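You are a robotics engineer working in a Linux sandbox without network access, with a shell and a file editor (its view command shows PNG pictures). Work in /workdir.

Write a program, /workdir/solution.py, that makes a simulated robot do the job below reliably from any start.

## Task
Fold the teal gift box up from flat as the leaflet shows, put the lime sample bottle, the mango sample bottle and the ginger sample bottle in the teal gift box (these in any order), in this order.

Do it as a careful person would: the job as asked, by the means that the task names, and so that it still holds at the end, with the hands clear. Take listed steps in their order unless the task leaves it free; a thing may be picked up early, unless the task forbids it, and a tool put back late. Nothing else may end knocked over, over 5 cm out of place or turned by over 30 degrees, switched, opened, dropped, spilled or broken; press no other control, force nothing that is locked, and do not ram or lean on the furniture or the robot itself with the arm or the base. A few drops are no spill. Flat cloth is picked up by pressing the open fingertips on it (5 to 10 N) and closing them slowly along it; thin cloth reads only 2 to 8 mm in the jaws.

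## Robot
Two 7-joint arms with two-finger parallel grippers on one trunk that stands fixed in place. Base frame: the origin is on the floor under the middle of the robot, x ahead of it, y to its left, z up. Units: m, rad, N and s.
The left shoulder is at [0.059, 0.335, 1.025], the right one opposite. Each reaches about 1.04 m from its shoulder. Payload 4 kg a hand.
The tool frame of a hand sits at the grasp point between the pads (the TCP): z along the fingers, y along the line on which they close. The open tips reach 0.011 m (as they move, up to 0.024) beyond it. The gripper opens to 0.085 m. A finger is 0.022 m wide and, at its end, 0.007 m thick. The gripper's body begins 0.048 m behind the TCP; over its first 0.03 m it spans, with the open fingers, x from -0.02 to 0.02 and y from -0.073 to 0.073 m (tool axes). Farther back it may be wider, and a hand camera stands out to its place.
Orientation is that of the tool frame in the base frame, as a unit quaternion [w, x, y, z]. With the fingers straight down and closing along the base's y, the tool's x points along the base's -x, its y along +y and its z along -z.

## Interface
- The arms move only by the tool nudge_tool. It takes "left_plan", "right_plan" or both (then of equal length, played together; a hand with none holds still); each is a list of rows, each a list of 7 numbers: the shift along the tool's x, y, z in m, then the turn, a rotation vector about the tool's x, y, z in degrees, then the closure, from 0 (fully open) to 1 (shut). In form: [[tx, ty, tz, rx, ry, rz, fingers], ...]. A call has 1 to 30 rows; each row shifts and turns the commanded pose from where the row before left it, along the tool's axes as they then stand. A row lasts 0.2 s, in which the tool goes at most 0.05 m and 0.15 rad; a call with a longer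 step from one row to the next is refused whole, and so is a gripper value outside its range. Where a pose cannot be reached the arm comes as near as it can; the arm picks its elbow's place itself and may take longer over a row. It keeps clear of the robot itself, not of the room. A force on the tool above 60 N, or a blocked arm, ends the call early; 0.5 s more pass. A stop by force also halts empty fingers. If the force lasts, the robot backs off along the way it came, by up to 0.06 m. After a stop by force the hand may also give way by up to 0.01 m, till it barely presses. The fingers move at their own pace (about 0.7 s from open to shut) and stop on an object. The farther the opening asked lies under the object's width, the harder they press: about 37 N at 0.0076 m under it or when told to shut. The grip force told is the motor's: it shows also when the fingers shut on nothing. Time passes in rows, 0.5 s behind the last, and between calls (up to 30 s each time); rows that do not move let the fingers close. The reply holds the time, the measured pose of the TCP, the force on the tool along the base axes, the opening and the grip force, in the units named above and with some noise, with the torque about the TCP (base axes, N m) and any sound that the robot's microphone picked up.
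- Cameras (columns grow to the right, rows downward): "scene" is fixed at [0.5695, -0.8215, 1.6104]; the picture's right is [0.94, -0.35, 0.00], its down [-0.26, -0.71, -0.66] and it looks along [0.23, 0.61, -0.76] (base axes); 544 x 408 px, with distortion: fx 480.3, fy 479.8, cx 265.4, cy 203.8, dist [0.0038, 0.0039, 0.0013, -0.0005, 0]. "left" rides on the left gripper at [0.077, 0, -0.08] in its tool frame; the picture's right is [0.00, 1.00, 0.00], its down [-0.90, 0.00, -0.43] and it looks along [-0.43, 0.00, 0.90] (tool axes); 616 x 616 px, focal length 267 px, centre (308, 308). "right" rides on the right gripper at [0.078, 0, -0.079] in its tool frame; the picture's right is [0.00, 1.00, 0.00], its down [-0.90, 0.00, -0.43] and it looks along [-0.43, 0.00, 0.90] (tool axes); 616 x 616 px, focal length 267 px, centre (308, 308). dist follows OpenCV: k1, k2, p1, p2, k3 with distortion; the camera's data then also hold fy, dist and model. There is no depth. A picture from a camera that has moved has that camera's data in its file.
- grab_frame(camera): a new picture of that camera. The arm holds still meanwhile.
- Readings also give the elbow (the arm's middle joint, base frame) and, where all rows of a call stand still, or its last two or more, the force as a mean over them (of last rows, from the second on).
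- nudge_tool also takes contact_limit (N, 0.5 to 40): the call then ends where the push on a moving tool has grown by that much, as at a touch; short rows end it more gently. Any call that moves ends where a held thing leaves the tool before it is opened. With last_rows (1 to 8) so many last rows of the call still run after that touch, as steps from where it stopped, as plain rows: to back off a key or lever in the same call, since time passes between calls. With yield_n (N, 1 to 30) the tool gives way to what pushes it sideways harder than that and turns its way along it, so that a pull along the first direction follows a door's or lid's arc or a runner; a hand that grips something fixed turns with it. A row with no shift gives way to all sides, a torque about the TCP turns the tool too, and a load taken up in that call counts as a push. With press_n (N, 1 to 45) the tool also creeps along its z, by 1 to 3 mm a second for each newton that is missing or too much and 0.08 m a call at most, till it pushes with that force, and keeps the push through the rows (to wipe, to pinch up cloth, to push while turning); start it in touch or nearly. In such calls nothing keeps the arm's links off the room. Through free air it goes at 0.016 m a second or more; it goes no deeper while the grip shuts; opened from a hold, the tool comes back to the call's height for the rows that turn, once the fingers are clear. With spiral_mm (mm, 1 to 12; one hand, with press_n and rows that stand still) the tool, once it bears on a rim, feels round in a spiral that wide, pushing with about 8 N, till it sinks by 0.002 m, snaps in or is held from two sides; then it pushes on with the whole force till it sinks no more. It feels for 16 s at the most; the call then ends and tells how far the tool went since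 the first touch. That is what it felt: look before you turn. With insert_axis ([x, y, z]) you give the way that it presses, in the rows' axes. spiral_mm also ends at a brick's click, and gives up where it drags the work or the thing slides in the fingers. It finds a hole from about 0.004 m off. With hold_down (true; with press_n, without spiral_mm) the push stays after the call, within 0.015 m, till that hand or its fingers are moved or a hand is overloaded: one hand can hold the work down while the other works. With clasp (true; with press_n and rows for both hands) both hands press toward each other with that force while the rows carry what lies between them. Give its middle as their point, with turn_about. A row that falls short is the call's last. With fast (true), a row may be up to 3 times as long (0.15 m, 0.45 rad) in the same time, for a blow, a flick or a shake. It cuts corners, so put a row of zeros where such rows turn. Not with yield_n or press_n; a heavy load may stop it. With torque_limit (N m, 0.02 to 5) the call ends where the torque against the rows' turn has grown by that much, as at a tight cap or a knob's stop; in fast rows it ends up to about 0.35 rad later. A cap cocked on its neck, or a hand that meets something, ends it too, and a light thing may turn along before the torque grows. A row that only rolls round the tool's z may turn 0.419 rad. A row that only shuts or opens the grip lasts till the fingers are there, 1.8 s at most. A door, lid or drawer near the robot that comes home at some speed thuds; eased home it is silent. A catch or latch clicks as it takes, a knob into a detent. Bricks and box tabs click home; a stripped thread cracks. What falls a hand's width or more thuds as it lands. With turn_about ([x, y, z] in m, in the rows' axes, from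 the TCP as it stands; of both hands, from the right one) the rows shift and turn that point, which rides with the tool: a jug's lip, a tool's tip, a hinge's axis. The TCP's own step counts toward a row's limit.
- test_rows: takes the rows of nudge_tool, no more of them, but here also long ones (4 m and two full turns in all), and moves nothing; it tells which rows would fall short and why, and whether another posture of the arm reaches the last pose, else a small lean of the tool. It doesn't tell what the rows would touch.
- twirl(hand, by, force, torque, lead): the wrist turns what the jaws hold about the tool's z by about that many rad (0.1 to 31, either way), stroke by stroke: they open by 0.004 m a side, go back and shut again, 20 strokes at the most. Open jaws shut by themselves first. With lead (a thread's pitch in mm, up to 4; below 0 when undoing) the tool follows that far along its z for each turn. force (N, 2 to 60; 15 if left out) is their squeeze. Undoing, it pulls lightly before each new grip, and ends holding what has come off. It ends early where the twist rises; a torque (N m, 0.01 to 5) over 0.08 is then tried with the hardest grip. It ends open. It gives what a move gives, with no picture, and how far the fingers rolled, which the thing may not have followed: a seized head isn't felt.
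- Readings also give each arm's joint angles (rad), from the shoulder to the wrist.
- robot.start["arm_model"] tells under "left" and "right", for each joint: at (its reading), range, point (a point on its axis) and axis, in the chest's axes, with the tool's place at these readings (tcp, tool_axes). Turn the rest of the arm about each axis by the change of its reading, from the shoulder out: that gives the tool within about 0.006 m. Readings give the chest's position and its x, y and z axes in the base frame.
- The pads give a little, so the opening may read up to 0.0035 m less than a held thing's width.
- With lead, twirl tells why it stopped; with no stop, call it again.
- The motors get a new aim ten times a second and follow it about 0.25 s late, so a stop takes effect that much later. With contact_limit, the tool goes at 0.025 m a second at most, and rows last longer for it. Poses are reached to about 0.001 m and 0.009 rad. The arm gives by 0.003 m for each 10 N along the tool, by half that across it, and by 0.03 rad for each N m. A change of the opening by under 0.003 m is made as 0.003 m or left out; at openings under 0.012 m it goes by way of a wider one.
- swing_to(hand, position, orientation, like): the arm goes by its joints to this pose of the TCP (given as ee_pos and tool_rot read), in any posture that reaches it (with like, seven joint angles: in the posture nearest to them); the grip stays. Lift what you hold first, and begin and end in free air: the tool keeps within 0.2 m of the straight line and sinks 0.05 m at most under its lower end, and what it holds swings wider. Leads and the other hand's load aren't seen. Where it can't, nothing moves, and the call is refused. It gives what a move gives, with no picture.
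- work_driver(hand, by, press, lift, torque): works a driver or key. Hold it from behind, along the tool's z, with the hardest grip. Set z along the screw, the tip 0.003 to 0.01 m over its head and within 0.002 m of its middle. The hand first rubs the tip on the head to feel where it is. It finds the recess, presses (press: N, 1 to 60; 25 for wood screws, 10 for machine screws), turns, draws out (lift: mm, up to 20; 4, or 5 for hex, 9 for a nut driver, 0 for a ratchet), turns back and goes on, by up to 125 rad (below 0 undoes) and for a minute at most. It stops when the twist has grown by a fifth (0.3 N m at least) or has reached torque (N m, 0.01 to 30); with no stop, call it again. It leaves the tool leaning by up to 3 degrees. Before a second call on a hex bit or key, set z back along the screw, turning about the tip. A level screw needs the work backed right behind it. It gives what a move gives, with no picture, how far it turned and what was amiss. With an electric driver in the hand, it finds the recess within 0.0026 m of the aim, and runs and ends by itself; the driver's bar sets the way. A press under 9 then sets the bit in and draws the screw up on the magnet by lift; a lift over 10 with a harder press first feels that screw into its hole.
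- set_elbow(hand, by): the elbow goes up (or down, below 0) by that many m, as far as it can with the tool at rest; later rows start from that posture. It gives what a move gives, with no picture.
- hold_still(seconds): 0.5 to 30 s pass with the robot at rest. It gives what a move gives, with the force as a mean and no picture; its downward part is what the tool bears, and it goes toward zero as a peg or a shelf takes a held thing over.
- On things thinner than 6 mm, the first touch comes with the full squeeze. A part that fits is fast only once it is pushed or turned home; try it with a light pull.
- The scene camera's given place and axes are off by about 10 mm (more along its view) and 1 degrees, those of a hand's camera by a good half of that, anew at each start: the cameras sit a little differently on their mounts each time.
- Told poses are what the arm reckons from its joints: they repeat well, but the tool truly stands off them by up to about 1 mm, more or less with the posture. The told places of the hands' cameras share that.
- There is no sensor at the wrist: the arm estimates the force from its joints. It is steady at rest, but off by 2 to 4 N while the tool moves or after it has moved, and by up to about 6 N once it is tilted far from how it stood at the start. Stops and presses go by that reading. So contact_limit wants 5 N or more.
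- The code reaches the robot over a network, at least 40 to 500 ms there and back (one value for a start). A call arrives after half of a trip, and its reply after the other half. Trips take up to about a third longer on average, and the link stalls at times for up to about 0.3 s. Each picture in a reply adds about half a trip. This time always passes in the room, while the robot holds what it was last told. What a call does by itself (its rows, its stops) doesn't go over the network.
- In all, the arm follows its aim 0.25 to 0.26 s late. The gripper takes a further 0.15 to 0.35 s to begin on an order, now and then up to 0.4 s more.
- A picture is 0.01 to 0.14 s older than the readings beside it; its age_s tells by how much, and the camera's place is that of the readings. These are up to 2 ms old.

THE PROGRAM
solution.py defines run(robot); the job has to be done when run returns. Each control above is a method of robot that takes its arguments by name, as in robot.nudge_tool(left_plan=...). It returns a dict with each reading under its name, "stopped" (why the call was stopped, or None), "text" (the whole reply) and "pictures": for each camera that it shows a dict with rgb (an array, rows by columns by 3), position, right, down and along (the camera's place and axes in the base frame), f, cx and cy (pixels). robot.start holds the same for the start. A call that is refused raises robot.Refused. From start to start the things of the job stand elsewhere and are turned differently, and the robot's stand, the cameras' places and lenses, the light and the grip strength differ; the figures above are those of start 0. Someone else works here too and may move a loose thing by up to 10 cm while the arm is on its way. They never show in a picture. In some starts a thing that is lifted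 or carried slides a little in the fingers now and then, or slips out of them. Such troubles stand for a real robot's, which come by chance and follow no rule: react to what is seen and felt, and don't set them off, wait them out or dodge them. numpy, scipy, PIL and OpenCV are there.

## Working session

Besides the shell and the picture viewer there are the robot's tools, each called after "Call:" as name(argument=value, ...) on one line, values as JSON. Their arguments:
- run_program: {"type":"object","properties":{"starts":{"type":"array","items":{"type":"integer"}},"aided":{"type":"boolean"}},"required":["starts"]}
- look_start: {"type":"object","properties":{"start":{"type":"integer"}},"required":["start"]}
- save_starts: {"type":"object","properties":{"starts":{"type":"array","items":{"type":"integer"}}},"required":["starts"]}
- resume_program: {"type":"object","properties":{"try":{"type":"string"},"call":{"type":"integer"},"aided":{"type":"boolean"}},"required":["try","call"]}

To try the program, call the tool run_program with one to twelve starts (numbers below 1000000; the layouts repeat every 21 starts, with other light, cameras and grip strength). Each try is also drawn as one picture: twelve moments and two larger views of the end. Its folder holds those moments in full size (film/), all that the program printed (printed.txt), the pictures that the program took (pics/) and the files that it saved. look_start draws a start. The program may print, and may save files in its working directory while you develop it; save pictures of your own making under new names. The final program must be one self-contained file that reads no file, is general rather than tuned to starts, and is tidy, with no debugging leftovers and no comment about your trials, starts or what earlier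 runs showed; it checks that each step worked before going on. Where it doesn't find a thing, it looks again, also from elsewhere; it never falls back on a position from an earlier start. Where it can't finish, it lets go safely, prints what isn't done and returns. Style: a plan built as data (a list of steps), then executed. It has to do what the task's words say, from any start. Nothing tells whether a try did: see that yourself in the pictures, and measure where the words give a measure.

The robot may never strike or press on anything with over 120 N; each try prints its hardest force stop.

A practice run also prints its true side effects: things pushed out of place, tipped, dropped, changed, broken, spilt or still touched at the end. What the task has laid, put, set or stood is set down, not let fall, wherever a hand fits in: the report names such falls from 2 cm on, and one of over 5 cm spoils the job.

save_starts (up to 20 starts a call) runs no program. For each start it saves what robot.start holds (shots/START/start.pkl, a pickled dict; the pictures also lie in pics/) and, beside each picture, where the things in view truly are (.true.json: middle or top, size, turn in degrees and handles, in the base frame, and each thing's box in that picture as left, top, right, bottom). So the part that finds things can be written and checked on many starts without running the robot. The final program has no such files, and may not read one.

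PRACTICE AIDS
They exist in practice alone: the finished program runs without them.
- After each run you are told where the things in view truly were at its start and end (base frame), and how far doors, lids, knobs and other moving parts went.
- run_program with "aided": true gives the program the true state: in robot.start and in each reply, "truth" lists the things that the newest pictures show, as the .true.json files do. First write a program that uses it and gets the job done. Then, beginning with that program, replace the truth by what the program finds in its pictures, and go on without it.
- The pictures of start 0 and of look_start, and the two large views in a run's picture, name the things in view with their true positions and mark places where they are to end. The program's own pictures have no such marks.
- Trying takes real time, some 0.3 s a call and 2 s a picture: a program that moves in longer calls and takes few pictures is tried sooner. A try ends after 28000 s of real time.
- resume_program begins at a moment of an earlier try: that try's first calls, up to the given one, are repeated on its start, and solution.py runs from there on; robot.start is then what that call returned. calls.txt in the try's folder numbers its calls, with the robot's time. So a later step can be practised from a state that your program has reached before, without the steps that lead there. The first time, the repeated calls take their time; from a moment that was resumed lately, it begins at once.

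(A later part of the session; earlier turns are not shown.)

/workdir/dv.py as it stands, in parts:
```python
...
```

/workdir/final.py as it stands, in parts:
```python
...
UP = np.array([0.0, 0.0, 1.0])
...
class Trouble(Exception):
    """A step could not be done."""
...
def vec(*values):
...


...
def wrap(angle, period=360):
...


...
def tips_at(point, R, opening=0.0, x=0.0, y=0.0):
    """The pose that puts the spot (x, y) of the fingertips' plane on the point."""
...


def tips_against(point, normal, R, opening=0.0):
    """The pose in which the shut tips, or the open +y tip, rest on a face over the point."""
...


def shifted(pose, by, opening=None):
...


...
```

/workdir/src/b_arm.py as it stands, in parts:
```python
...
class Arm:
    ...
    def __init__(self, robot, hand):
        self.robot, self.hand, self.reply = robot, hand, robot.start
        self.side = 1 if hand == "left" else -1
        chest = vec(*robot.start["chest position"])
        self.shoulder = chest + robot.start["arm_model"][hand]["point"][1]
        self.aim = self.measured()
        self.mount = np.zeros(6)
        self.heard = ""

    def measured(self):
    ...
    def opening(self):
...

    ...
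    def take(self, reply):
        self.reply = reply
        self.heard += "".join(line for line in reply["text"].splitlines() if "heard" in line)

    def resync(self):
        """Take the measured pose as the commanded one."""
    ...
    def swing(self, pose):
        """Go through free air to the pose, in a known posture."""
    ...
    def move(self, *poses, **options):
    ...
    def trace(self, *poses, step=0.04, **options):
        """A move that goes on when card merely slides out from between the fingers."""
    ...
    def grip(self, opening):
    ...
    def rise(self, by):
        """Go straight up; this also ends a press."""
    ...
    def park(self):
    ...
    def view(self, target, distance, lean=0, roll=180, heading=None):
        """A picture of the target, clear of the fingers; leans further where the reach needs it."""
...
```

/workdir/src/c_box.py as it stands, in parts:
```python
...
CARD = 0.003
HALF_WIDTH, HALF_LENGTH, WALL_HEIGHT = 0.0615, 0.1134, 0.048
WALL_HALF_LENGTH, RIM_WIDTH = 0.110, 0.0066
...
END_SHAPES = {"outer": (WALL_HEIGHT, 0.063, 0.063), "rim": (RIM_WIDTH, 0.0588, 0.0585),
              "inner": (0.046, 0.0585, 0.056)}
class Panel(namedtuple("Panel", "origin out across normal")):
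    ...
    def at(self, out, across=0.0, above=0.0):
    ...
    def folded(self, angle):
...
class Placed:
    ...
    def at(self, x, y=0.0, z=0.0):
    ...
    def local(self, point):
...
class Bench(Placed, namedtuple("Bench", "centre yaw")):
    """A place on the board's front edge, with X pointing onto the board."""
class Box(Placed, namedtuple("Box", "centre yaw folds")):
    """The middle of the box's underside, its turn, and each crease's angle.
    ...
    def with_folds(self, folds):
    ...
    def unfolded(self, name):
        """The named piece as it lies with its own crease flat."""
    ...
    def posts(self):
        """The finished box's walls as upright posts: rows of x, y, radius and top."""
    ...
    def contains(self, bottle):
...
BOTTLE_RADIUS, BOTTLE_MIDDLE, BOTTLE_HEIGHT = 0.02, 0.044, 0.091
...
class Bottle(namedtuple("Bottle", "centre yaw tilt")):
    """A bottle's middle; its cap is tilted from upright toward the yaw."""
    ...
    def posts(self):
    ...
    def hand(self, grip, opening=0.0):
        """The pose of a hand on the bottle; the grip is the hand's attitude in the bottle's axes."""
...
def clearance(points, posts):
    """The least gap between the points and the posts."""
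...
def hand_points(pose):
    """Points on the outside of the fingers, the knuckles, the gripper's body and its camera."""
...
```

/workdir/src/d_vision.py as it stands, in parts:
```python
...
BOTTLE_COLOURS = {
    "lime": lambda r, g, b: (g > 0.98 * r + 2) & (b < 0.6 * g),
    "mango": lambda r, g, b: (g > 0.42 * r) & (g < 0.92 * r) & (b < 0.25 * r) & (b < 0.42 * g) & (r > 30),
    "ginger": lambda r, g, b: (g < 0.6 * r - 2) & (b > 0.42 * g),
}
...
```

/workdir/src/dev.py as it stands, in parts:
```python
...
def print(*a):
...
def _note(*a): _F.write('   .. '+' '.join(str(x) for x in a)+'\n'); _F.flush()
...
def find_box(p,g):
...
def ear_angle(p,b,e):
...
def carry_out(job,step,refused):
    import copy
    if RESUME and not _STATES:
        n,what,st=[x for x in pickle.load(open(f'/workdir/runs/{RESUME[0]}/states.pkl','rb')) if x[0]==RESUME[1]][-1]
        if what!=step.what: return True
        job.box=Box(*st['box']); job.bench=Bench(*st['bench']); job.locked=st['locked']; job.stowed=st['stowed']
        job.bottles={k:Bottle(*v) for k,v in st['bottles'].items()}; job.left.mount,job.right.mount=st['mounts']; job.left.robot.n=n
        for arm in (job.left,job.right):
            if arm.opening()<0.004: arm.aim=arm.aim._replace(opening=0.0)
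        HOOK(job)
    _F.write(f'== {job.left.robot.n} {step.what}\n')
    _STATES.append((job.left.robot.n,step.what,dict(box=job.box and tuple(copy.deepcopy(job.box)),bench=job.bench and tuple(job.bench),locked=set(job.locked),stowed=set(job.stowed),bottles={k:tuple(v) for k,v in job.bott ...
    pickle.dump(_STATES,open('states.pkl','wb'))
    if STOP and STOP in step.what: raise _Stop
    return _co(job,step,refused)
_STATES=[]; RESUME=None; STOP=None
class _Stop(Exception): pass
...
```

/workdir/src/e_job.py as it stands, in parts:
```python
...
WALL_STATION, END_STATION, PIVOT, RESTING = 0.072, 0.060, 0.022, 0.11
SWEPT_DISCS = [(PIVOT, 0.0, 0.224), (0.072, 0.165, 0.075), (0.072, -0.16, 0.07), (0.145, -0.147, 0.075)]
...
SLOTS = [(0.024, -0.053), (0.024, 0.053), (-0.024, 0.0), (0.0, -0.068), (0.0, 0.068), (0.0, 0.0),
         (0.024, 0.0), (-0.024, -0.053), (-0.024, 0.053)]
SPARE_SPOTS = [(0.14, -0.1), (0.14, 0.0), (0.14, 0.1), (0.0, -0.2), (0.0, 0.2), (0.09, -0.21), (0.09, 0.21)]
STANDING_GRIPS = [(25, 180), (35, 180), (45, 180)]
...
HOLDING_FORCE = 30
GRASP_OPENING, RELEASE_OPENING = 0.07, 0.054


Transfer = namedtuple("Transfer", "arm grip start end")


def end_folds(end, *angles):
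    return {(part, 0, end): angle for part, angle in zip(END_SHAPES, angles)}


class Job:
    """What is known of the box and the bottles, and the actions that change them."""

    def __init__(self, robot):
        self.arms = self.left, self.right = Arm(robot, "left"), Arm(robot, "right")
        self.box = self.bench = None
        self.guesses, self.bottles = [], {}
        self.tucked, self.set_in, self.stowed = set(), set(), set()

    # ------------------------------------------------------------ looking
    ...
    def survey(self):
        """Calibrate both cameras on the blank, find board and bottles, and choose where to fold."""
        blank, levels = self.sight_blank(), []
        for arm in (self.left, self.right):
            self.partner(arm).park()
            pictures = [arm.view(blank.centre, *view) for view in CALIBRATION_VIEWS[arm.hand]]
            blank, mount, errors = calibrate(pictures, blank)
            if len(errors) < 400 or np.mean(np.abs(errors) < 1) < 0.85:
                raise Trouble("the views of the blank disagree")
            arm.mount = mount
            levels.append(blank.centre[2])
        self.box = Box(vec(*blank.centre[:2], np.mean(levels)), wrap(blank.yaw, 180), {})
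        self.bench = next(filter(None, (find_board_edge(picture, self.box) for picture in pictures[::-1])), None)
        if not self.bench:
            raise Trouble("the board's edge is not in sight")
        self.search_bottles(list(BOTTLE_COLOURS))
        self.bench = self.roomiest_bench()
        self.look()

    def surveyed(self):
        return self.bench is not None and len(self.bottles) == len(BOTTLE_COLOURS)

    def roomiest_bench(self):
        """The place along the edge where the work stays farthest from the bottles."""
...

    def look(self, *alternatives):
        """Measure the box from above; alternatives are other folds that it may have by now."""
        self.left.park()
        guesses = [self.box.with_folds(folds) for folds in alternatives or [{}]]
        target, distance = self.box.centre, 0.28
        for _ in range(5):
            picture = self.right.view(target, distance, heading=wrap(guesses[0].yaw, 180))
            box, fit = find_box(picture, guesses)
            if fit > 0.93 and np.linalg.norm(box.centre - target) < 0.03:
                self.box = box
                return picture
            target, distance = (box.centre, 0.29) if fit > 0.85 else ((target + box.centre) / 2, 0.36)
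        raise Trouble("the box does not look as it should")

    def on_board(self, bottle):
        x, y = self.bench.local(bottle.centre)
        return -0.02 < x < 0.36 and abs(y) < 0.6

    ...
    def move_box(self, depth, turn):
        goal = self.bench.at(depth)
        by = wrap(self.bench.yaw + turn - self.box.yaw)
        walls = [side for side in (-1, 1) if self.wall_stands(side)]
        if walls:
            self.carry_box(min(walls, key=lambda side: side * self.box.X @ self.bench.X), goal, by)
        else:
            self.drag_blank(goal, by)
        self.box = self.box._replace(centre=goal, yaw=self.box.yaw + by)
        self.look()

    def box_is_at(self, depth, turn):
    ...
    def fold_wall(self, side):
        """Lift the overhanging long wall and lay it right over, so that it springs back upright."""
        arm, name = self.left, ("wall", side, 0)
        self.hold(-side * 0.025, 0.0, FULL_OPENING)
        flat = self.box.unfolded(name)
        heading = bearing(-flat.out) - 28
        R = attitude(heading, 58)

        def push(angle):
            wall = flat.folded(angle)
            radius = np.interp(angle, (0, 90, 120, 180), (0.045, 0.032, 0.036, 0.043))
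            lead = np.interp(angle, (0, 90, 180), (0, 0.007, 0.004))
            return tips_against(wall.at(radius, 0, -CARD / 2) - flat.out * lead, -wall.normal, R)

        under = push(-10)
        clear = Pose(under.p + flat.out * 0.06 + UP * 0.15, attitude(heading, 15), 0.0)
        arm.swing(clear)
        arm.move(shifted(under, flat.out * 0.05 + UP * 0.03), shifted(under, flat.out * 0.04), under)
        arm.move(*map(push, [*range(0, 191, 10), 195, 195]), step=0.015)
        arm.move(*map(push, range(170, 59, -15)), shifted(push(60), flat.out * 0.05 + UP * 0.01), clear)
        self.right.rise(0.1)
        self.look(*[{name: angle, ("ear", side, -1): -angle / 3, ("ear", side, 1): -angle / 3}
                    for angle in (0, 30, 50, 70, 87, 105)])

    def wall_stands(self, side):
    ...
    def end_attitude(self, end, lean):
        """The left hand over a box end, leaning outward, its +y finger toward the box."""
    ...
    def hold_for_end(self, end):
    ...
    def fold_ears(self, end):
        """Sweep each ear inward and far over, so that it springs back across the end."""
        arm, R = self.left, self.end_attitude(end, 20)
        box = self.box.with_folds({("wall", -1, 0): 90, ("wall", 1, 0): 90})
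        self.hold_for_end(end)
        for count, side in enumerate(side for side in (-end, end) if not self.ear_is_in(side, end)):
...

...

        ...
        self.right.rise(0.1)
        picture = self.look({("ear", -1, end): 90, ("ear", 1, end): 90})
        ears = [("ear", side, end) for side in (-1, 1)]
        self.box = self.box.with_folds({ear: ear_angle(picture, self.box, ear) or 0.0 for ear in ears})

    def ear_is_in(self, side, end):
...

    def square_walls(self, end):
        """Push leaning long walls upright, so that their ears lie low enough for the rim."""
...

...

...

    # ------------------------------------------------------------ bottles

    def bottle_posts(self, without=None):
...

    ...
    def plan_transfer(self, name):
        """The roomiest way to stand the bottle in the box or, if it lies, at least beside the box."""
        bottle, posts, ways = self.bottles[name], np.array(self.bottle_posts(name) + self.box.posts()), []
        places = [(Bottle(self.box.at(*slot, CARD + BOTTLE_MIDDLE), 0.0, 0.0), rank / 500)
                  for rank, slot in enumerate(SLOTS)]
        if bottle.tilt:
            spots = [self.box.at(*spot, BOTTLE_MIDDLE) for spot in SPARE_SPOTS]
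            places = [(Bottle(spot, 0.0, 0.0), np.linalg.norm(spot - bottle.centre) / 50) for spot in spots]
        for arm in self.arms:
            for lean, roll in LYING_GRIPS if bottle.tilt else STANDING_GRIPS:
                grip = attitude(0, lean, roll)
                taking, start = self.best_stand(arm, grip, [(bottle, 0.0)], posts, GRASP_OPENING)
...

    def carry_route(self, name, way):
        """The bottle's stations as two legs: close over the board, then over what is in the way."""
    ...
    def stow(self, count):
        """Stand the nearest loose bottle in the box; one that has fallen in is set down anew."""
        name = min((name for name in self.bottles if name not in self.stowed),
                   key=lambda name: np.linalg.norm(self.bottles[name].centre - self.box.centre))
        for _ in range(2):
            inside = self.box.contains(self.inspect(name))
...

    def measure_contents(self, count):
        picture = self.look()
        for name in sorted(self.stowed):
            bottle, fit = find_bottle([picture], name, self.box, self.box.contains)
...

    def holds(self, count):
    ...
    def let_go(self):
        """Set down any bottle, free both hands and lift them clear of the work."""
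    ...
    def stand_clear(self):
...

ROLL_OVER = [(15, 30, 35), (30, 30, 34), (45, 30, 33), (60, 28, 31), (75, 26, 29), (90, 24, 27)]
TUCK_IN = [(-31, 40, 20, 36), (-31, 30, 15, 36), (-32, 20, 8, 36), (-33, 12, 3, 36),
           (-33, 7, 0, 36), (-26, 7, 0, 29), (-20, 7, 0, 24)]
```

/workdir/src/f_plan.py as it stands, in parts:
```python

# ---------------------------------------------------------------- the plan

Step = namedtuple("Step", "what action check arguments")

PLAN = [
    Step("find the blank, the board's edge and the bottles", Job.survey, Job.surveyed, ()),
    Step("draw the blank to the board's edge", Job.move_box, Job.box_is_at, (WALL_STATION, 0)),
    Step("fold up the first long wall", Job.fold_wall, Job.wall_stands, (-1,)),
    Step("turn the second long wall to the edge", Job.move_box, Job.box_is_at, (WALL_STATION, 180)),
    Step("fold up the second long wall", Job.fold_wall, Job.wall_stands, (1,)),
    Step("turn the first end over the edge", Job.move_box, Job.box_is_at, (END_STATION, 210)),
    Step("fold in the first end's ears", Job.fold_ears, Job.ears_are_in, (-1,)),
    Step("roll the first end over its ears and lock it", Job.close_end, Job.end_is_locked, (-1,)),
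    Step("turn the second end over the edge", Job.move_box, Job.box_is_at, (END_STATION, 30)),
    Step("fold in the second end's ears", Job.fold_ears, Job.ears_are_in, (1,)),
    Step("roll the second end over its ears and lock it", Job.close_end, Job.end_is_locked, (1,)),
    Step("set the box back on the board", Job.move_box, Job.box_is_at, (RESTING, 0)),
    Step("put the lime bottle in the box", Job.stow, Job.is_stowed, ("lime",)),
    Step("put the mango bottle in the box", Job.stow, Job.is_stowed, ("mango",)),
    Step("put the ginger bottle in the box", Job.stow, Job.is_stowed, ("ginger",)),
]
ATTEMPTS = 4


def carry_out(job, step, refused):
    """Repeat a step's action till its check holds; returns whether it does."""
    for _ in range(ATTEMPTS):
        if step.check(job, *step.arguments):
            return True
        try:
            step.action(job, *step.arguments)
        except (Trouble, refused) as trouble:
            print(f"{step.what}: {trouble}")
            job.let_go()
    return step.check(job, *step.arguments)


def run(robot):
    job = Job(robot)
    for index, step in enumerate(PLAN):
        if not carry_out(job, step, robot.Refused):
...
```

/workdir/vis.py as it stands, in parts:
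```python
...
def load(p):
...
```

```bash
cd /workdir && python3 - <<'E'
s=open('src/e_job.py').read()
def rep(a,b,n=1):
    global s
    assert s.count(a)>=1,a
    s=s.replace(a,b)
rep('''        self.guesses, self.bottles = [], {}
        self.tucked, self.set_in, self.stowed = set(), set(), set()
''','''        self.clicks, self.pinches = {-1: 0, 1: 0}, {-1: 0, 1: 0}
        self.bottles, self.set_in, self.stowed = {}, set(), set()
''')
rep('''        self.bench = self.roomiest_bench()
        self.look()
''','''        self.bench = self.roomiest_bench()

    def measure_blank(self):
        if self.surveyed():
            self.look(self.box)
''')
a=s.index("    def look("); b=s.index("    def on_board(")
s=s[:a]+'''    def look(self, *guesses):
        """Measure the box from above, given the ways in which it may lie and be folded by now."""
        self.left.park()
        target, distance = guesses[0].centre, 0.28
        for enough in (0.93, 0.93, 0.92, 0.9, 0.87, 0.85):
            picture = self.right.view(target, distance, heading=wrap(guesses[0].yaw, 180))
            box, fit = find_box(picture, guesses)
            if fit > enough and np.linalg.norm(box.centre - target) < 0.03:
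                self.box = box
                return picture
            target, distance = (box.centre, 0.29) if fit > 0.85 else ((target + box.centre) / 2, 0.36)
        raise Trouble("the box does not look as it should")

'''+s[b:]
rep('''        self.box = self.box._replace(centre=goal, yaw=self.box.yaw + by)
        self.look()
''','''
    def measure_place(self, depth, turn):
        self.look(self.box._replace(centre=self.bench.at(depth), yaw=self.bench.yaw + turn), self.box)
''')
rep('''        self.look(*[{name: angle, ("ear", side, -1): -angle / 3, ("ear", side, 1): -angle / 3}
                    for angle in (0, 30, 50, 70, 87, 105)])
''','''
    def measure_wall(self, side):
        self.look(*[self.box.with_folds({("wall", side, 0): angle, ("ear", side, -1): ears, ("ear", side, 1): ears})
                    for angle, ears in ((91, -42), (78, -28), (60, 0), (35, 0), (0, 0), (105, -45))])
''')
rep('''        picture = self.look({("ear", -1, end): 90, ("ear", 1, end): 90})
        ears = [("ear", side, end) for side in (-1, 1)]
        self.box = self.box.with_folds({ear: ear_angle(picture, self.box, ear) or 0.0 for ear in ears})
''','''
    def measure_ears(self, end):
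        ears = [("ear", side, end) for side in (-1, 1)]
        picture = self.look(self.box.with_folds(dict.fromkeys(ears, 90)), self.box)
        self.box = self.box.with_folds({ear: ear_angle(picture, self.box, ear) or 0.0 for ear in ears})
''')
a=s.index("    def square_walls("); b=s.index("    # ------------------------------------------------------------ bottles")
s=s[:a]+'''    def squaring_route(self, end):
        """Poses that push leaning long walls upright, so that their ears lie low enough for the rim."""
        R, route = self.end_attitude(end, 20), []
        for side in (end, -end):
            if self.box.folds["wall", side, 0] < 89 and not self.end_is_shut(-end):
                wall = self.box.unfolded(("wall", side, 0)).folded(93)
                on = tips_against(wall.at(0.032, end * 0.085, -CARD / 2), -wall.normal, R)
                beside = shifted(on, -wall.normal * 0.018)
                route += [shifted(beside, UP * 0.06), beside, on, on, on, beside, shifted(beside, UP * 0.06)]
        return route

    def at_end(self, end, out, up, lean, opening=0.0, across=0.0):
        """The pose with the inner fingertip so many millimetres out from and above the end's crease."""
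        point = self.box.unfolded(("outer", 0, end)).at(out / 1000, across / 1000, up / 1000)
        return tips_at(point, self.end_attitude(end, lean), opening / 1000, y=opening / 2000)

    def roll_flap(self, end):
        """Lift the flat flap from below, then bend it over the ears with the inner finger."""
        arm, flat = self.left, self.box.unfolded(("outer", 0, end))

        def lift(angle, lean, radius=0.088):
            flap = flat.folded(angle)
            return tips_against(flap.at(radius, 0, -CARD / 2), -flap.normal, self.end_attitude(end, lean))

        def roll(angle, lean, radius):
            flap = flat._replace(origin=flat.at(-RIM_WIDTH * angle / 90, 0, WALL_HEIGHT)).folded(90 + angle)
            return tips_against(flap.at(radius, 0, -CARD / 2), -flap.normal, self.end_attitude(end, lean), 0.036)

        arm.move(*[self.at_end(end, *row) for row in UNDER_FLAP])
        arm.move(*[lift(angle, np.interp(angle, (30, 80), (58, 35))) for angle in range(0, 81, 10)],
                 lift(90, 30, 0.083), step=0.015)
        arm.trace(*[roll(*ROLL_OVER[0])] * 3)
        arm.trace(*[roll(*row) for row in ROLL_OVER[1:]], step=0.005)

    def prop_flap(self, end):
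        """Raise a flap that has sprung half open with the outer finger, the inner one passing over it."""
        arm, flat = self.left, self.box.unfolded(("outer", 0, end))

        def prop(angle, lean, opening):
            point = flat.folded(angle).at(0.028, 0, -CARD)
            return tips_at(point, self.end_attitude(end, lean), opening, y=-opening / 2)

        arm.move(self.at_end(end, 70, 130, 58, 80), shifted(prop(25, 58, 0.08), flat.out * 0.06), prop(25, 58, 0.08))
        arm.trace(*[prop(angle, 58, 0.08) for angle in range(30, 91, 15)], step=0.008)
        arm.trace(*[prop(90, 58 - 38 * k, 0.08 - 0.044 * k) for k in np.linspace(0, 1, 12)], step=0.005)

    def lock_end(self, end):
        """Pinch the inner wall against the outer one, then press the rim so that the tabs click home."""
        arm, across = self.left, (0, 30, -30)[self.pinches[end] % 3]
        pinch = self.at_end(end, -7, 7, 0, 9.5, across)
        arm.trace(pinch._replace(opening=0.0))
        arm.grip(0.0)
        tucked = 0.007 < arm.opening() < 0.013
        arm.trace(*[shifted(pinch, -UP * 0.003, 0.0)] * 2)
        arm.trace(shifted(pinch, -UP * 0.003, 0.035))
        arm.trace(shifted(pinch, UP * 0.065, 0.035))
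        if tucked:
            on_rim = self.at_end(end, -5.4, 52.5, 0, 0, across)
            arm.move(*[shifted(on_rim, UP * 0.02)] * 5, on_rim)
            arm.move(*[on_rim] * 10, press_n=25)
            self.pinches[end] += 1

    def close_end(self, end):
        arm, route = self.left, self.squaring_route(end)
        self.hold_for_end(end)
        arm.swing(shifted(route[0], UP * 0.06) if route else self.at_end(end, 135, 150, 20))
        arm.move(*route, step=0.02)
        arm.clicks = 0
        if self.end_is_shut(end):
            arm.move(*[self.at_end(end, -22, up, 0, 40) for up in (120, 70, 70)])
            arm.move(self.at_end(end, -22, 7, 0, 40), contact_limit=8)
        else:
            (self.roll_flap if self.box.folds.get(("outer", 0, end), 0) < 20 else self.prop_flap)(end)
            arm.trace(*[self.at_end(end, *row) for row in TUCK_IN], step=0.003)
        self.lock_end(end)
        arm.rise(0.12)
        self.right.rise(0.1)
        self.clicks[end] += arm.clicks

    def measure_end(self, end):
        self.look(*[self.box.with_folds(dict(zip([(part, 0, end) for part in END_SHAPES], angles)))
                    for angles in ((90, 90, 90), (68, 60, 70), (50, 40, 55), (25, 20, 15), (0, 0, 0))])
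        if not self.end_is_shut(end):
            self.clicks[end] = self.pinches[end] = 0

    def end_is_shut(self, end):
        return self.box.folds.get(("outer", 0, end), 0) > 80

    def end_is_locked(self, end):
        return self.end_is_shut(end) and (self.clicks[end] >= 2 or self.pinches[end] >= 3)

'''+s[b:]
rep("        picture = self.look()\n        for name in sorted","        picture = self.look(self.box)\n        for name in sorted")
a=s.index("\n\nROLL_OVER = ")
s=s[:a]
a=s.index("def end_folds("); b=s.index("class Job")
s=s[:a]+s[b:]
rep('''GRASP_OPENING, RELEASE_OPENING = 0.07, 0.054
''','''GRASP_OPENING, RELEASE_OPENING = 0.07, 0.054
UNDER_FLAP = [(135, 100, 20), (135, 30, 58), (125, -20, 58), (88, -20, 58)]
ROLL_OVER = [(0, 30, 0.035), (15, 30, 0.035), (30, 30, 0.034), (45, 30, 0.033),
             (60, 28, 0.031), (75, 26, 0.029), (90, 24, 0.027)]
TUCK_IN = [(-31, 40, 20, 36), (-31, 30, 15, 36), (-32, 20, 8, 36), (-33, 12, 3, 36),
           (-33, 7, 0, 36), (-26, 7, 0, 29), (-20, 7, 0, 24)]
''')
rep('''        for arm in self.arms:
            arm.resync()
''','''        for arm in self.arms if self.box else ():
            arm.resync()
''')
open('src/e_job.py','w').write(s)

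s=open('src/b_arm.py').read()
rep('''        self.heard = ""\n''','''        self.clicks = 0\n''')
rep('''self.heard += "".join(line for line in reply["text"].splitlines() if "heard" in line)''','''self.clicks += sum(line.count("click") for line in reply["text"].splitlines() if "heard" in line)''')
open('src/b_arm.py','w').write(s)

open('src/f_plan.py','w').write('''

# ---------------------------------------------------------------- the plan

Action = namedtuple("Action", "do measure is_done attempts")
Step = namedtuple("Step", "what action arguments")

SURVEY = Action(Job.survey, Job.measure_blank, Job.surveyed, 3)
MOVE_BOX = Action(Job.move_box, Job.measure_place, Job.box_is_at, 6)
FOLD_WALL = Action(Job.fold_wall, Job.measure_wall, Job.wall_stands, 4)
FOLD_EARS = Action(Job.fold_ears, Job.measure_ears, Job.ears_are_in, 4)
CLOSE_END = Action(Job.close_end, Job.measure_end, Job.end_is_locked, 6)
STOW = Action(Job.stow, Job.measure_contents, Job.holds, 8)

PLAN = [
    Step("find the blank, the board's edge and the bottles", SURVEY, ()),
    Step("draw the blank to the board's edge", MOVE_BOX, (WALL_STATION, 0)),
    Step("fold up the first long wall", FOLD_WALL, (-1,)),
    Step("turn the second long wall to the edge", MOVE_BOX, (WALL_STATION, 180)),
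    Step("fold up the second long wall", FOLD_WALL, (1,)),
    Step("turn the first end over the edge", MOVE_BOX, (END_STATION, 210)),
    Step("fold in the first end's ears", FOLD_EARS, (-1,)),
    Step("roll the first end over its ears and lock it", CLOSE_END, (-1,)),
    Step("turn the second end over the edge", MOVE_BOX, (END_STATION, 30)),
    Step("fold in the second end's ears", FOLD_EARS, (1,)),
    Step("roll the second end over its ears and lock it", CLOSE_END, (1,)),
    Step("set the box back on the board", MOVE_BOX, (RESTING, 0)),
    Step("put the first bottle in the box", STOW, (1,)),
    Step("put the second bottle in the box", STOW, (2,)),
    Step("put the third bottle in the box", STOW, (3,)),
]


def carry_out(job, step, refused):
    """Act and measure till the step's check holds."""
    for _ in range(step.action.attempts):
        if step.action.is_done(job, *step.arguments):
            return
        try:
            step.action.do(job, *step.arguments)
        except (Trouble, refused) as trouble:
            print(f"{step.what}: {trouble}")
            job.let_go()
        step.action.measure(job, *step.arguments)
    if not step.action.is_done(job, *step.arguments):
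        raise Trouble("no attempt succeeded")


def run(robot):
    job, steps = Job(robot), list(PLAN)
    try:
        while steps:
            carry_out(job, steps[0], robot.Refused)
            steps.pop(0)
        print("The box is folded and holds the three bottles.")
    except (Trouble, robot.Refused) as trouble:
        print(f"Stopped ({trouble}). Not done: " + "; ".join(step.what for step in steps))
    try:
        job.let_go()
        job.stand_clear()
    except (Trouble, robot.Refused) as trouble:
        print(f"The arms could not be parked: {trouble}")
''')
s=open('src/dev.py').read()
rep("job.locked=st['locked']; job.stowed=st['stowed']","job.stowed=st['stowed']; job.set_in=set(job.stowed)")
rep("locked=set(job.locked),","")
rep("if what!=step.what: return True","if what!=step.what and not (FROM and FROM in step.what): return True")
rep("RESUME=None; STOP=None","RESUME=None; STOP=None; FROM=None")
s+='''_sl=slide_in_fingers
def slide_in_fingers(p,n,b):
    d=_sl(p,n,b); _note('slid',round(d*1e3)); return d
_pt=Job.plan_transfer
def _plan(self,name):
    t=time.time(); w=_pt(self,name)
    if w: _note('way',name,w.arm.hand,'lean',round(np.degrees(np.arccos(-w.grip[2,2]))),'yaws',round(w.start.yaw),round(w.end.yaw),'tilt',w.start.tilt,'to',np.round(np.array(self.box.local(w.end.centre))*1e3),round(time.time()-t,1),'s')
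    return w
Job.plan_transfer=_plan
'''
open('src/dev.py','w').write(s)
E
cat > t6.py <<'E'
exec(open('dv.py').read())
import sys
T=pickle.load(open('truth.pkl','rb'))
print(type(T), (T[0] if not isinstance(T,dict) else list(T.items())[0]).__repr__()[:600])
E
python3 t6.py; ./mk
```

```text
<class 'dict'> (0, {'teal gift box': {'name': 'teal gift box', 'centre': [0.675, -0.165, 0.723], 'size': [0.226, 0.123, 0.003], 'yaw': -90.0, 'tilt': 0, 'foot_top_z': [0.722, 0.725], 'box': [8, 305, 167, 369]}, 'lime sample bottle': {'name': 'lime sample bottle', 'centre': [0.672, 0.194, 0.768], 'size': [0.04, 0.04, 0.092], 'yaw': -5.0, 'tilt': 0, 'foot_top_z': [0.722, 0.814], 'box': [288, 325, 314, 375]}, 'teal gift box inside': {'name': 'teal gift box inside', 'top': [0.679, -0.165, 0.725], 'size': [0.182, 0.096], 'yaw': -90.0}, 'mango sample bottle': {'name': 'mango sample bottle', 'centre': [0.768, 0.238
1292 solution.py
```

```bash
cd /workdir && sed -i 's/^SLOTS = .*/SLOTS = [(0.026, -0.053), (0.026, 0.053), (-0.021, 0.0), (0.0, -0.068), (0.0, 0.068), (0.0, 0.0),/; s/^         (0.024, 0.0), (-0.024, -0.053), (-0.024, 0.053)\]/         (0.026, 0.0), (-0.021, -0.053), (-0.021, 0.053)]/' src/e_job.py && cat > t6.py <<'E'
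exec(open('dv.py').read())
import sys
T=pickle.load(open('truth.pkl','rb'))
class Rb: pass
def mkjob(k):
    r=Rb(); r.start=pickle.load(open(f'shots/{k}/start.pkl','rb')); j=Job(r); t=T[k]
    c=np.array(t['teal gift box']['centre']); c[2]=0.7215
    j.box=Box(c,t['teal gift box']['yaw']+90,{}); j.bench=Bench(vec(0.55,c[1],c[2]),0.0)
    j.bottles={n:Bottle(np.array(t[n+' sample bottle']['centre'])-UP*0.0025,0.,0.) for n in BOTTLE_COLOURS}
    b0=j.bench; j.bench=j.roomiest_bench()
    j.gap=min(clearance(j.bench.at(x, y)[None], j.bottle_posts()) - radius for x, y, radius in SWEPT_DISCS); j.shift=j.bench.centre[1]-b0.centre[1]
    j.box=Box(j.bench.at(RESTING),0.0,{})
    return j
if __name__=='__main__' and len(sys.argv)==1:
  for k in range(20):
    j=mkjob(k); out=[]; t0=time.time()
    for i in range(3):
        name=min((n for n in j.bottles if n not in j.stowed),key=lambda n:np.linalg.norm(j.bottles[n].centre-j.box.centre))
        w=j.plan_transfer(name)
        if not w: out.append(name+' NONE'); j.stowed.add(name); continue
        lo,hi=j.carry_route(name,w); posts=j.bottle_posts(name)+j.box.posts()
        g=[clearance(hand_points(b.hand(w.grip,o)),posts)*1e3 for b,o in ((w.start,GRASP_OPENING),(w.end,RELEASE_OPENING))]
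        out.append(f"{name[0]}{w.arm.hand[0].upper()} l{np.degrees(np.arccos(-w.grip[2,2])):.0f} y{w.start.yaw:.0f}>{w.end.yaw:.0f} {np.round(np.array(j.box.local(w.end.centre))*1e3).astype(int)} g{min(g[0],99):.0f},{g[1]:.0f} lo{len(lo)} h{(hi[0].centre[2]-w.start.centre[2])*1e3:.0f}")
        j.bottles[name]=w.end; j.stowed.add(name)
    print(k,f'gap{j.gap*1e3:.0f} sh{j.shift*1e3:.0f}',' | '.join(out),f'{time.time()-t0:.0f}s')
E
python3 t6.py
```

```text
0 gap63 sh0 gR l35 y-8>1 [ 26 -53] g96,12 lo13 h64 | lL l35 y-13>-6 [26 53] g53,11 lo16 h65 | mL l35 y-8>-11 [-21   0] g99,10 lo14 h112 2s
1 gap51 sh0 gR l35 y4>3 [ 26 -53] g39,12 lo13 h64 | mL l35 y-14>-4 [26 53] g44,12 lo13 h64 | lL l35 y-4>-9 [-21   0] g99,11 lo14 h112 1s
2 gap28 sh65 gR l35 y15>0 [ 26 -53] g35,13 lo12 h64 | lL l35 y-20>-8 [26 53] g57,11 lo15 h65 | mL l35 y-3>-4 [-21   0] g99,13 lo13 h112 1s
3 gap60 sh0 gR l35 y18>0 [ 26 -53] g57,13 lo15 h65 | mL l35 y-8>-8 [26 53] g53,11 lo14 h65 | lL l35 y-5>-3 [-21   0] g99,13 lo12 h111 2s
4 gap59 sh0 lL l35 y-17>-11 [ 26 -53] g58,9 lo10 h64 | gR l35 y-6>-1 [26 53] g99,12 lo10 h64 | mL l35 y-7>-11 [-21   0] g99,10 lo15 h112 2s
5 gap36 sh20 lR l35 y15>8 [ 26 -53] g53,11 lo14 h65 | mR l35 y24>7 [26 53] g49,11 lo12 h64 | gR l35 y-11>4 [-21   0] g92,13 lo10 h111 2s
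6 gap57 sh0 mL l35 y-10>-6 [ 26 -53] g52,11 lo9 h64 | gR l35 y-1>7 [26 53] g99,11 lo12 h111 | lL l35 y0>-5 [-21   0] g99,13 lo14 h112 2s
7 gap60 sh0 mR l35 y28>5 [ 26 -53] g40,11 lo11 h64 | gR l35 y6>3 [26 53] g51,12 lo8 h64 | lL l35 y-11>-8 [-21   0] g99,11 lo12 h111 2s
8 gap32 sh-95 gR l35 y16>7 [ 26 -53] g35,11 lo12 h64 | lL l35 y-18>-8 [26 53] g99,11 lo15 h65 | mL l35 y-10>-3 [-21   0] g99,13 lo14 h112 2s
9 gap68 sh0 gR l35 y-3>5 [ 26 -53] g92,11 lo13 h64 | mL l35 y-6>-2 [26 53] g34,12 lo16 h65 | lL l35 y-4>-8 [-21   0] g99,11 lo14 h112 1s
10 gap37 sh0 gR l35 y2>6 [ 26 -53] g54,11 lo11 h64 | lL l35 y-14>-2 [26 53] g99,12 lo13 h64 | mL l35 y-12>-7 [-21   0] g99,12 lo11 h111 2s
11 gap38 sh-10 mL l35 y-19>-7 [ 26 -53] g55,11 lo15 h65 | lL l35 y-13>0 [26 53] g97,13 lo12 h64 | gR l35 y4>4 [-21   0] g77,13 lo11 h111 2s
12 gap41 sh0 lL l35 y-22>-8 [ 26 -53] g23,11 lo15 h65 | gR l35 y-1>5 [26 53] g79,11 lo8 h111 | mL l35 y-14>-7 [-21   0] g99,12 lo11 h111 1s
13 gap40 sh0 gR l35 y6>4 [ 26 -53] g44,12 lo13 h64 | lL l35 y-17>-3 [26 53] g52,12 lo10 h64 | mL l35 y-6>-8 [-21   0] g99,11 lo14 h112 2s
14 gap38 sh5 gR l35 y-6>1 [ 26 -53] g73,12 lo12 h64 | mL l35 y3>-5 [26 53] g15,11 lo13 h64 | lL l35 y-10>-10 [-21   0] g99,11 lo13 h112 2s
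15 gap77 sh0 mL l35 y-13>-6 [ 26 -53] g47,11 lo9 h64 | lL l35 y-3>1 [26 53] g99,12 lo16 h65 | gR l35 y-8>5 [-21   0] g99,12 lo14 h112 2s
16 gap54 sh0 gR l35 y10>5 [ 26 -53] g47,11 lo14 h65 | lL l35 y-13>-2 [26 53] g41,12 lo15 h65 | mL l35 y-6>-8 [-21   0] g99,11 lo14 h112 1s
17 gap82 sh0 gR l35 y4>-1 [ 26 -53] g81,12 lo14 h65 | mL l35 y31>1 [26 53] g19,13 lo13 h64 | lL l35 y-3>-5 [-21   0] g99,13 lo13 h112 2s
18 gap50 sh0 gR l35 y-4>1 [ 26 -53] g65,12 lo12 h64 | lL l35 y-17>-6 [26 53] g43,11 lo14 h65 | mL l35 y-11>-11 [-21   0] g99,10 lo13 h112 2s
19 gap78 sh0 mL l35 y-14>-9 [ 26 -53] g36,11 lo9 h64 | gR l35 y-4>3 [26 53] g99,12 lo11 h64 | lL l35 y-4>-8 [-21   0] g99,11 lo14 h112 2s
```

```bash
cd /workdir && python3 - <<'E'
s=open('src/e_job.py').read()
def rep(a,b,n=1):
    global s
    assert s.count(a)>=1,a
    s=s.replace(a,b)
a=s.index("SLOTS = "); b=s.index("SPARE_SPOTS")
s=s[:a]+'''SLOTS = [[(0.027, 0.0)], [(-0.02, -0.053), (-0.02, 0.053)],
         [(0.0, -0.068), (0.0, 0.068), (0.027, -0.053), (0.027, 0.053), (-0.02, 0.0), (0.0, 0.0)]]
'''+s[b:]
rep('''        places = [(Bottle(self.box.at(*slot, CARD + BOTTLE_MIDDLE), 0.0, 0.0), rank / 500)
                  for rank, slot in enumerate(SLOTS)]
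        if bottle.tilt:
            spots = [self.box.at(*spot, BOTTLE_MIDDLE) for spot in SPARE_SPOTS]
            places = [(Bottle(spot, 0.0, 0.0), np.linalg.norm(spot - bottle.centre) / 50) for spot in spots]
''','''        spots = [(self.box.at(*spot, CARD + BOTTLE_MIDDLE), rank) for rank, row in enumerate(SLOTS) for spot in row]
        if bottle.tilt:
            spots = [(self.box.at(*spot, BOTTLE_MIDDLE), 0) for spot in SPARE_SPOTS]
        places = [(Bottle(spot, 0.0, 0.0), rank / 200 + np.linalg.norm(spot - bottle.centre) / 50)
                  for spot, rank in spots]
''')
rep('''        """Stand the nearest loose bottle in the box; one that has fallen in is set down anew."""
        name = min((name for name in self.bottles if name not in self.stowed),
                   key=lambda name: np.linalg.norm(self.bottles[name].centre - self.box.centre))
''','''        """Stand a bottle in the box, the middle one first; one that has fallen in is set down anew."""
        loose = sorted(set(self.bottles) - self.stowed, key=lambda name: self.bottles[name].centre[1])
        name = next((name for name in loose if self.box.contains(self.bottles[name])), loose[len(loose) // 2])
''')
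open('src/e_job.py','w').write(s)
s=open('t6.py').read()
rep("name=min((n for n in j.bottles if n not in j.stowed),key=lambda n:np.linalg.norm(j.bottles[n].centre-j.box.centre))","L=sorted(set(j.bottles)-j.stowed,key=lambda n:j.bottles[n].centre[1]); name=L[len(L)//2]")
s+='''
if len(sys.argv)>1:
  rng=np.random.default_rng(1); j=mkjob(0); bad=0
  for i in range(30):
    inside=i%3==0
    c=j.box.at(rng.uniform(-.02,.02),rng.uniform(-.05,.05),0.02) if inside else j.bench.at(rng.uniform(.03,.33),rng.uniform(.17,.42)*rng.choice([-1,1]),0.02)
    j.bottles={'lime':Bottle(c,rng.uniform(-180,180),90.)}; t0=time.time()
    w=j.plan_transfer('lime'); b=j.bottles['lime']
    if not w: print(inside,np.round(c*1e3),round(b.yaw),'NONE'); continue
    lo,hi=j.carry_route('lime',w); posts=j.box.posts()
    g=[clearance(hand_points(b.hand(w.grip,o)),posts)*1e3 for b,o in ((w.start,GRASP_OPENING),(w.end,RELEASE_OPENING))]
    print(int(inside),np.round(c[:2]*1e3),f"{w.arm.hand[0].upper()} l{np.degrees(np.arccos(-w.grip[2,2])):.0f} r{int(w.grip[1,1]<0)*180} y{w.start.yaw:.0f}>{w.end.yaw:.0f} {np.round(np.array(j.box.local(w.end.centre))*1e3).astype(int)} g{min(g[0],99):.0f},{g[1]:.0f} lo{len(lo)} h{(hi[0].centre[2]-w.start.centre[2])*1e3:.0f} {time.time()-t0:.1f}s")
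'''
open('t6.py','w').write(s)
E
python3 t6.py | cut -c1-170; python3 t6.py x
```

```text
0 gap63 sh0 lL l35 y-13>1 [27  0] g53,14 lo13 h64 | mL l35 y-8>-8 [-20  53] g99,11 lo16 h65 | gR l35 y-8>1 [-20 -53] g96,12 lo12 h64 2s
1 gap51 sh0 mL l35 y-14>-7 [27  0] g44,11 lo11 h64 | lL l35 y-4>-6 [-20  53] g99,11 lo17 h65 | gR l35 y4>4 [-20 -53] g39,12 lo10 h64 1s
2 gap28 sh65 lL l35 y-20>-1 [27  0] g57,14 lo15 h65 | mL l35 y-3>0 [-20  53] g99,13 lo15 h65 | gR l35 y15>2 [-20 -53] g35,12 lo9 h64 1s
3 gap60 sh0 mL l35 y-8>-1 [27  0] g53,14 lo13 h64 | lL l35 y-5>0 [-20  53] g99,13 lo15 h65 | gR l35 y18>2 [-20 -53] g57,12 lo6 h111 1s
4 gap59 sh0 lL l35 y-17>1 [27  0] g58,14 lo12 h64 | mL l35 y-7>-8 [-20  53] g99,11 lo17 h65 | gR l35 y-6>1 [-20 -53] g99,12 lo13 h64 2s
5 gap36 sh20 lR l35 y15>3 [27  0] g53,13 lo15 h65 | mR l35 y24>8 [-20  53] g49,11 lo10 h64 | gR l35 y-11>9 [-20 -53] g92,10 lo13 h64 2s
6 gap57 sh0 mL l35 y-10>-2 [27  0] g52,13 lo11 h64 | lL l35 y0>-1 [-20  53] g99,12 lo17 h65 | gR l35 y-1>0 [-20 -53] g99,12 lo13 h64 2s
7 gap60 sh0 mL l35 y-20>-6 [27  0] g44,11 lo11 h64 | lL l35 y-11>-4 [-20  53] g99,12 lo14 h65 | gR l35 y6>6 [-20 -53] g51,11 lo11 h64 2s
8 gap32 sh-95 lL l35 y-18>-1 [27  0] g99,14 lo13 h64 | mL l35 y-10>-0 [-20  53] g99,12 lo16 h65 | gR l35 y16>7 [-20 -53] g35,11 lo5 h110 2s
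9 gap68 sh0 mL l35 y-6>-6 [27  0] g34,11 lo13 h64 | lL l35 y-4>-4 [-20  53] g99,12 lo16 h65 | gR l35 y-3>6 [-20 -53] g92,11 lo11 h64 1s
10 gap37 sh0 mL l35 y-12>-5 [27  0] g77,12 lo14 h65 | lL l35 y-14>-4 [-20  53] g99,12 lo13 h64 | gR l35 y2>7 [-20 -53] g54,11 lo9 h64 2s
11 gap38 sh-10 mL l35 y-19>-3 [27  0] g55,13 lo15 h65 | lL l35 y-13>-2 [-20  53] g97,12 lo12 h64 | gR l35 y4>-0 [-20 -53] g77,12 lo12 h64 2s
12 gap41 sh0 lL l35 y-22>-5 [27  0] g23,12 lo15 h65 | mL l35 y-14>-3 [-20  53] g99,12 lo11 h64 | gR l35 y-1>7 [-20 -53] g79,11 lo11 h64 1s
13 gap40 sh0 lL l35 y-17>-6 [27  0] g52,11 lo8 h64 | mL l35 y-6>-5 [-20  53] g99,12 lo16 h65 | gR l35 y6>5 [-20 -53] g44,11 lo10 h64 2s
14 gap38 sh5 mR l35 y34>5 [27  0] g26,11 lo10 h64 | lL l35 y-10>-7 [-20  53] g99,11 lo16 h65 | gR l35 y-6>2 [-20 -53] g73,12 lo11 h64 2s
15 gap77 sh0 mL l35 y-13>-2 [27  0] g47,13 lo9 h64 | lL l35 y-3>-1 [-20  53] g99,12 lo16 h65 | gR l35 y-8>0 [-20 -53] g99,12 lo16 h65 1s
16 gap54 sh0 lL l35 y-13>-6 [27  0] g41,11 lo14 h65 | mL l35 y-6>-4 [-20  53] g99,12 lo16 h65 | gR l35 y10>6 [-20 -53] g47,11 lo11 h64 1s
17 gap82 sh0 mL l35 y31>-3 [27  0] g19,13 lo11 h64 | lL l35 y-3>-1 [-20  53] g99,12 lo16 h65 | gR l35 y4>0 [-20 -53] g81,12 lo12 h64 1s
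18 gap50 sh0 lL l35 y-17>1 [27  0] g43,14 lo12 h64 | mL l35 y-11>-8 [-20  53] g99,11 lo16 h65 | gR l35 y-4>1 [-20 -53] g65,12 lo10 h64 2s
19 gap78 sh0 mL l35 y-14>-6 [27  0] g36,11 lo10 h64 | lL l35 y-4>-4 [-20  53] g99,12 lo17 h65 | gR l35 y-4>6 [-20 -53] g99,11 lo13 h64 2s
1 [ 660. -120.] R l65 r180 y-128>3 [140   0] g3,12 lo1 h110 0.4s
False [865.  83. 742.] 118 NONE
0 [ 703. -472.] R l35 r0 y-170>27 [  90 -210] g99,57 lo2 h64 0.2s
1 [ 670. -161.] R l65 r180 y-61>3 [140   0] g0,12 lo1 h110 0.3s
False [ 817. -411.  742.] -132 NONE
0 [ 701. -386.] R l55 r180 y-86>-3 [   0 -200] g92,29 lo2 h64 0.3s
True [ 670. -187.  742.] -5 NONE
False [ 874. -575.  742.] 15 NONE
0 [663.  45.] L l35 r0 y169>-57 [  0 200] g39,54 lo2 h64 0.5s
1 [ 661. -203.] R l75 r180 y44>-3 [   0 -200] g1,27 lo1 h110 0.1s
False [813. 158. 742.] -166 NONE
False [739. 120. 742.] -158 NONE
True [ 666. -130.  742.] 33 NONE
0 [658. 215.] L l75 r180 y4>-27 [  0 200] g99,47 lo2 h64 0.1s
False [806.  42. 742.] 115 NONE
1 [ 667. -136.] R l45 r0 y-111>2 [  0 200] g-1,31 lo1 h110 0.4s
False [ 821. -383.  742.] 128 NONE
False [ 838. -554.  742.] -10 NONE
1 [ 651. -214.] R l75 r180 y52>-3 [   0 -200] g1,27 lo1 h110 0.1s
False [796. 214. 742.] -103 NONE
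False [ 772. -536.  742.] 167 NONE
1 [ 646. -167.] R l45 r0 y142>35 [ 140 -100] g0,14 lo1 h110 0.5s
0 [707. 152.] L l75 r180 y62>-23 [ 90 210] g99,59 lo2 h64 0.1s
False [ 856. -542.  742.] 139 NONE
1 [ 666. -190.] R l75 r180 y97>-3 [   0 -200] g1,27 lo1 h110 0.6s
0 [ 644. -543.] R l55 r180 y117>-3 [   0 -200] g99,29 lo2 h64 0.4s
0 [ 629. -429.] R l55 r180 y-66>-3 [   0 -200] g99,29 lo2 h64 0.3s
1 [ 668. -197.] R l75 r180 y-37>-3 [   0 -200] g3,27 lo1 h110 0.1s
0 [582.  71.] L l35 r0 y-142>-57 [  0 200] g40,54 lo2 h64 0.4s
False [ 770. -430.  742.] 81 NONE
```

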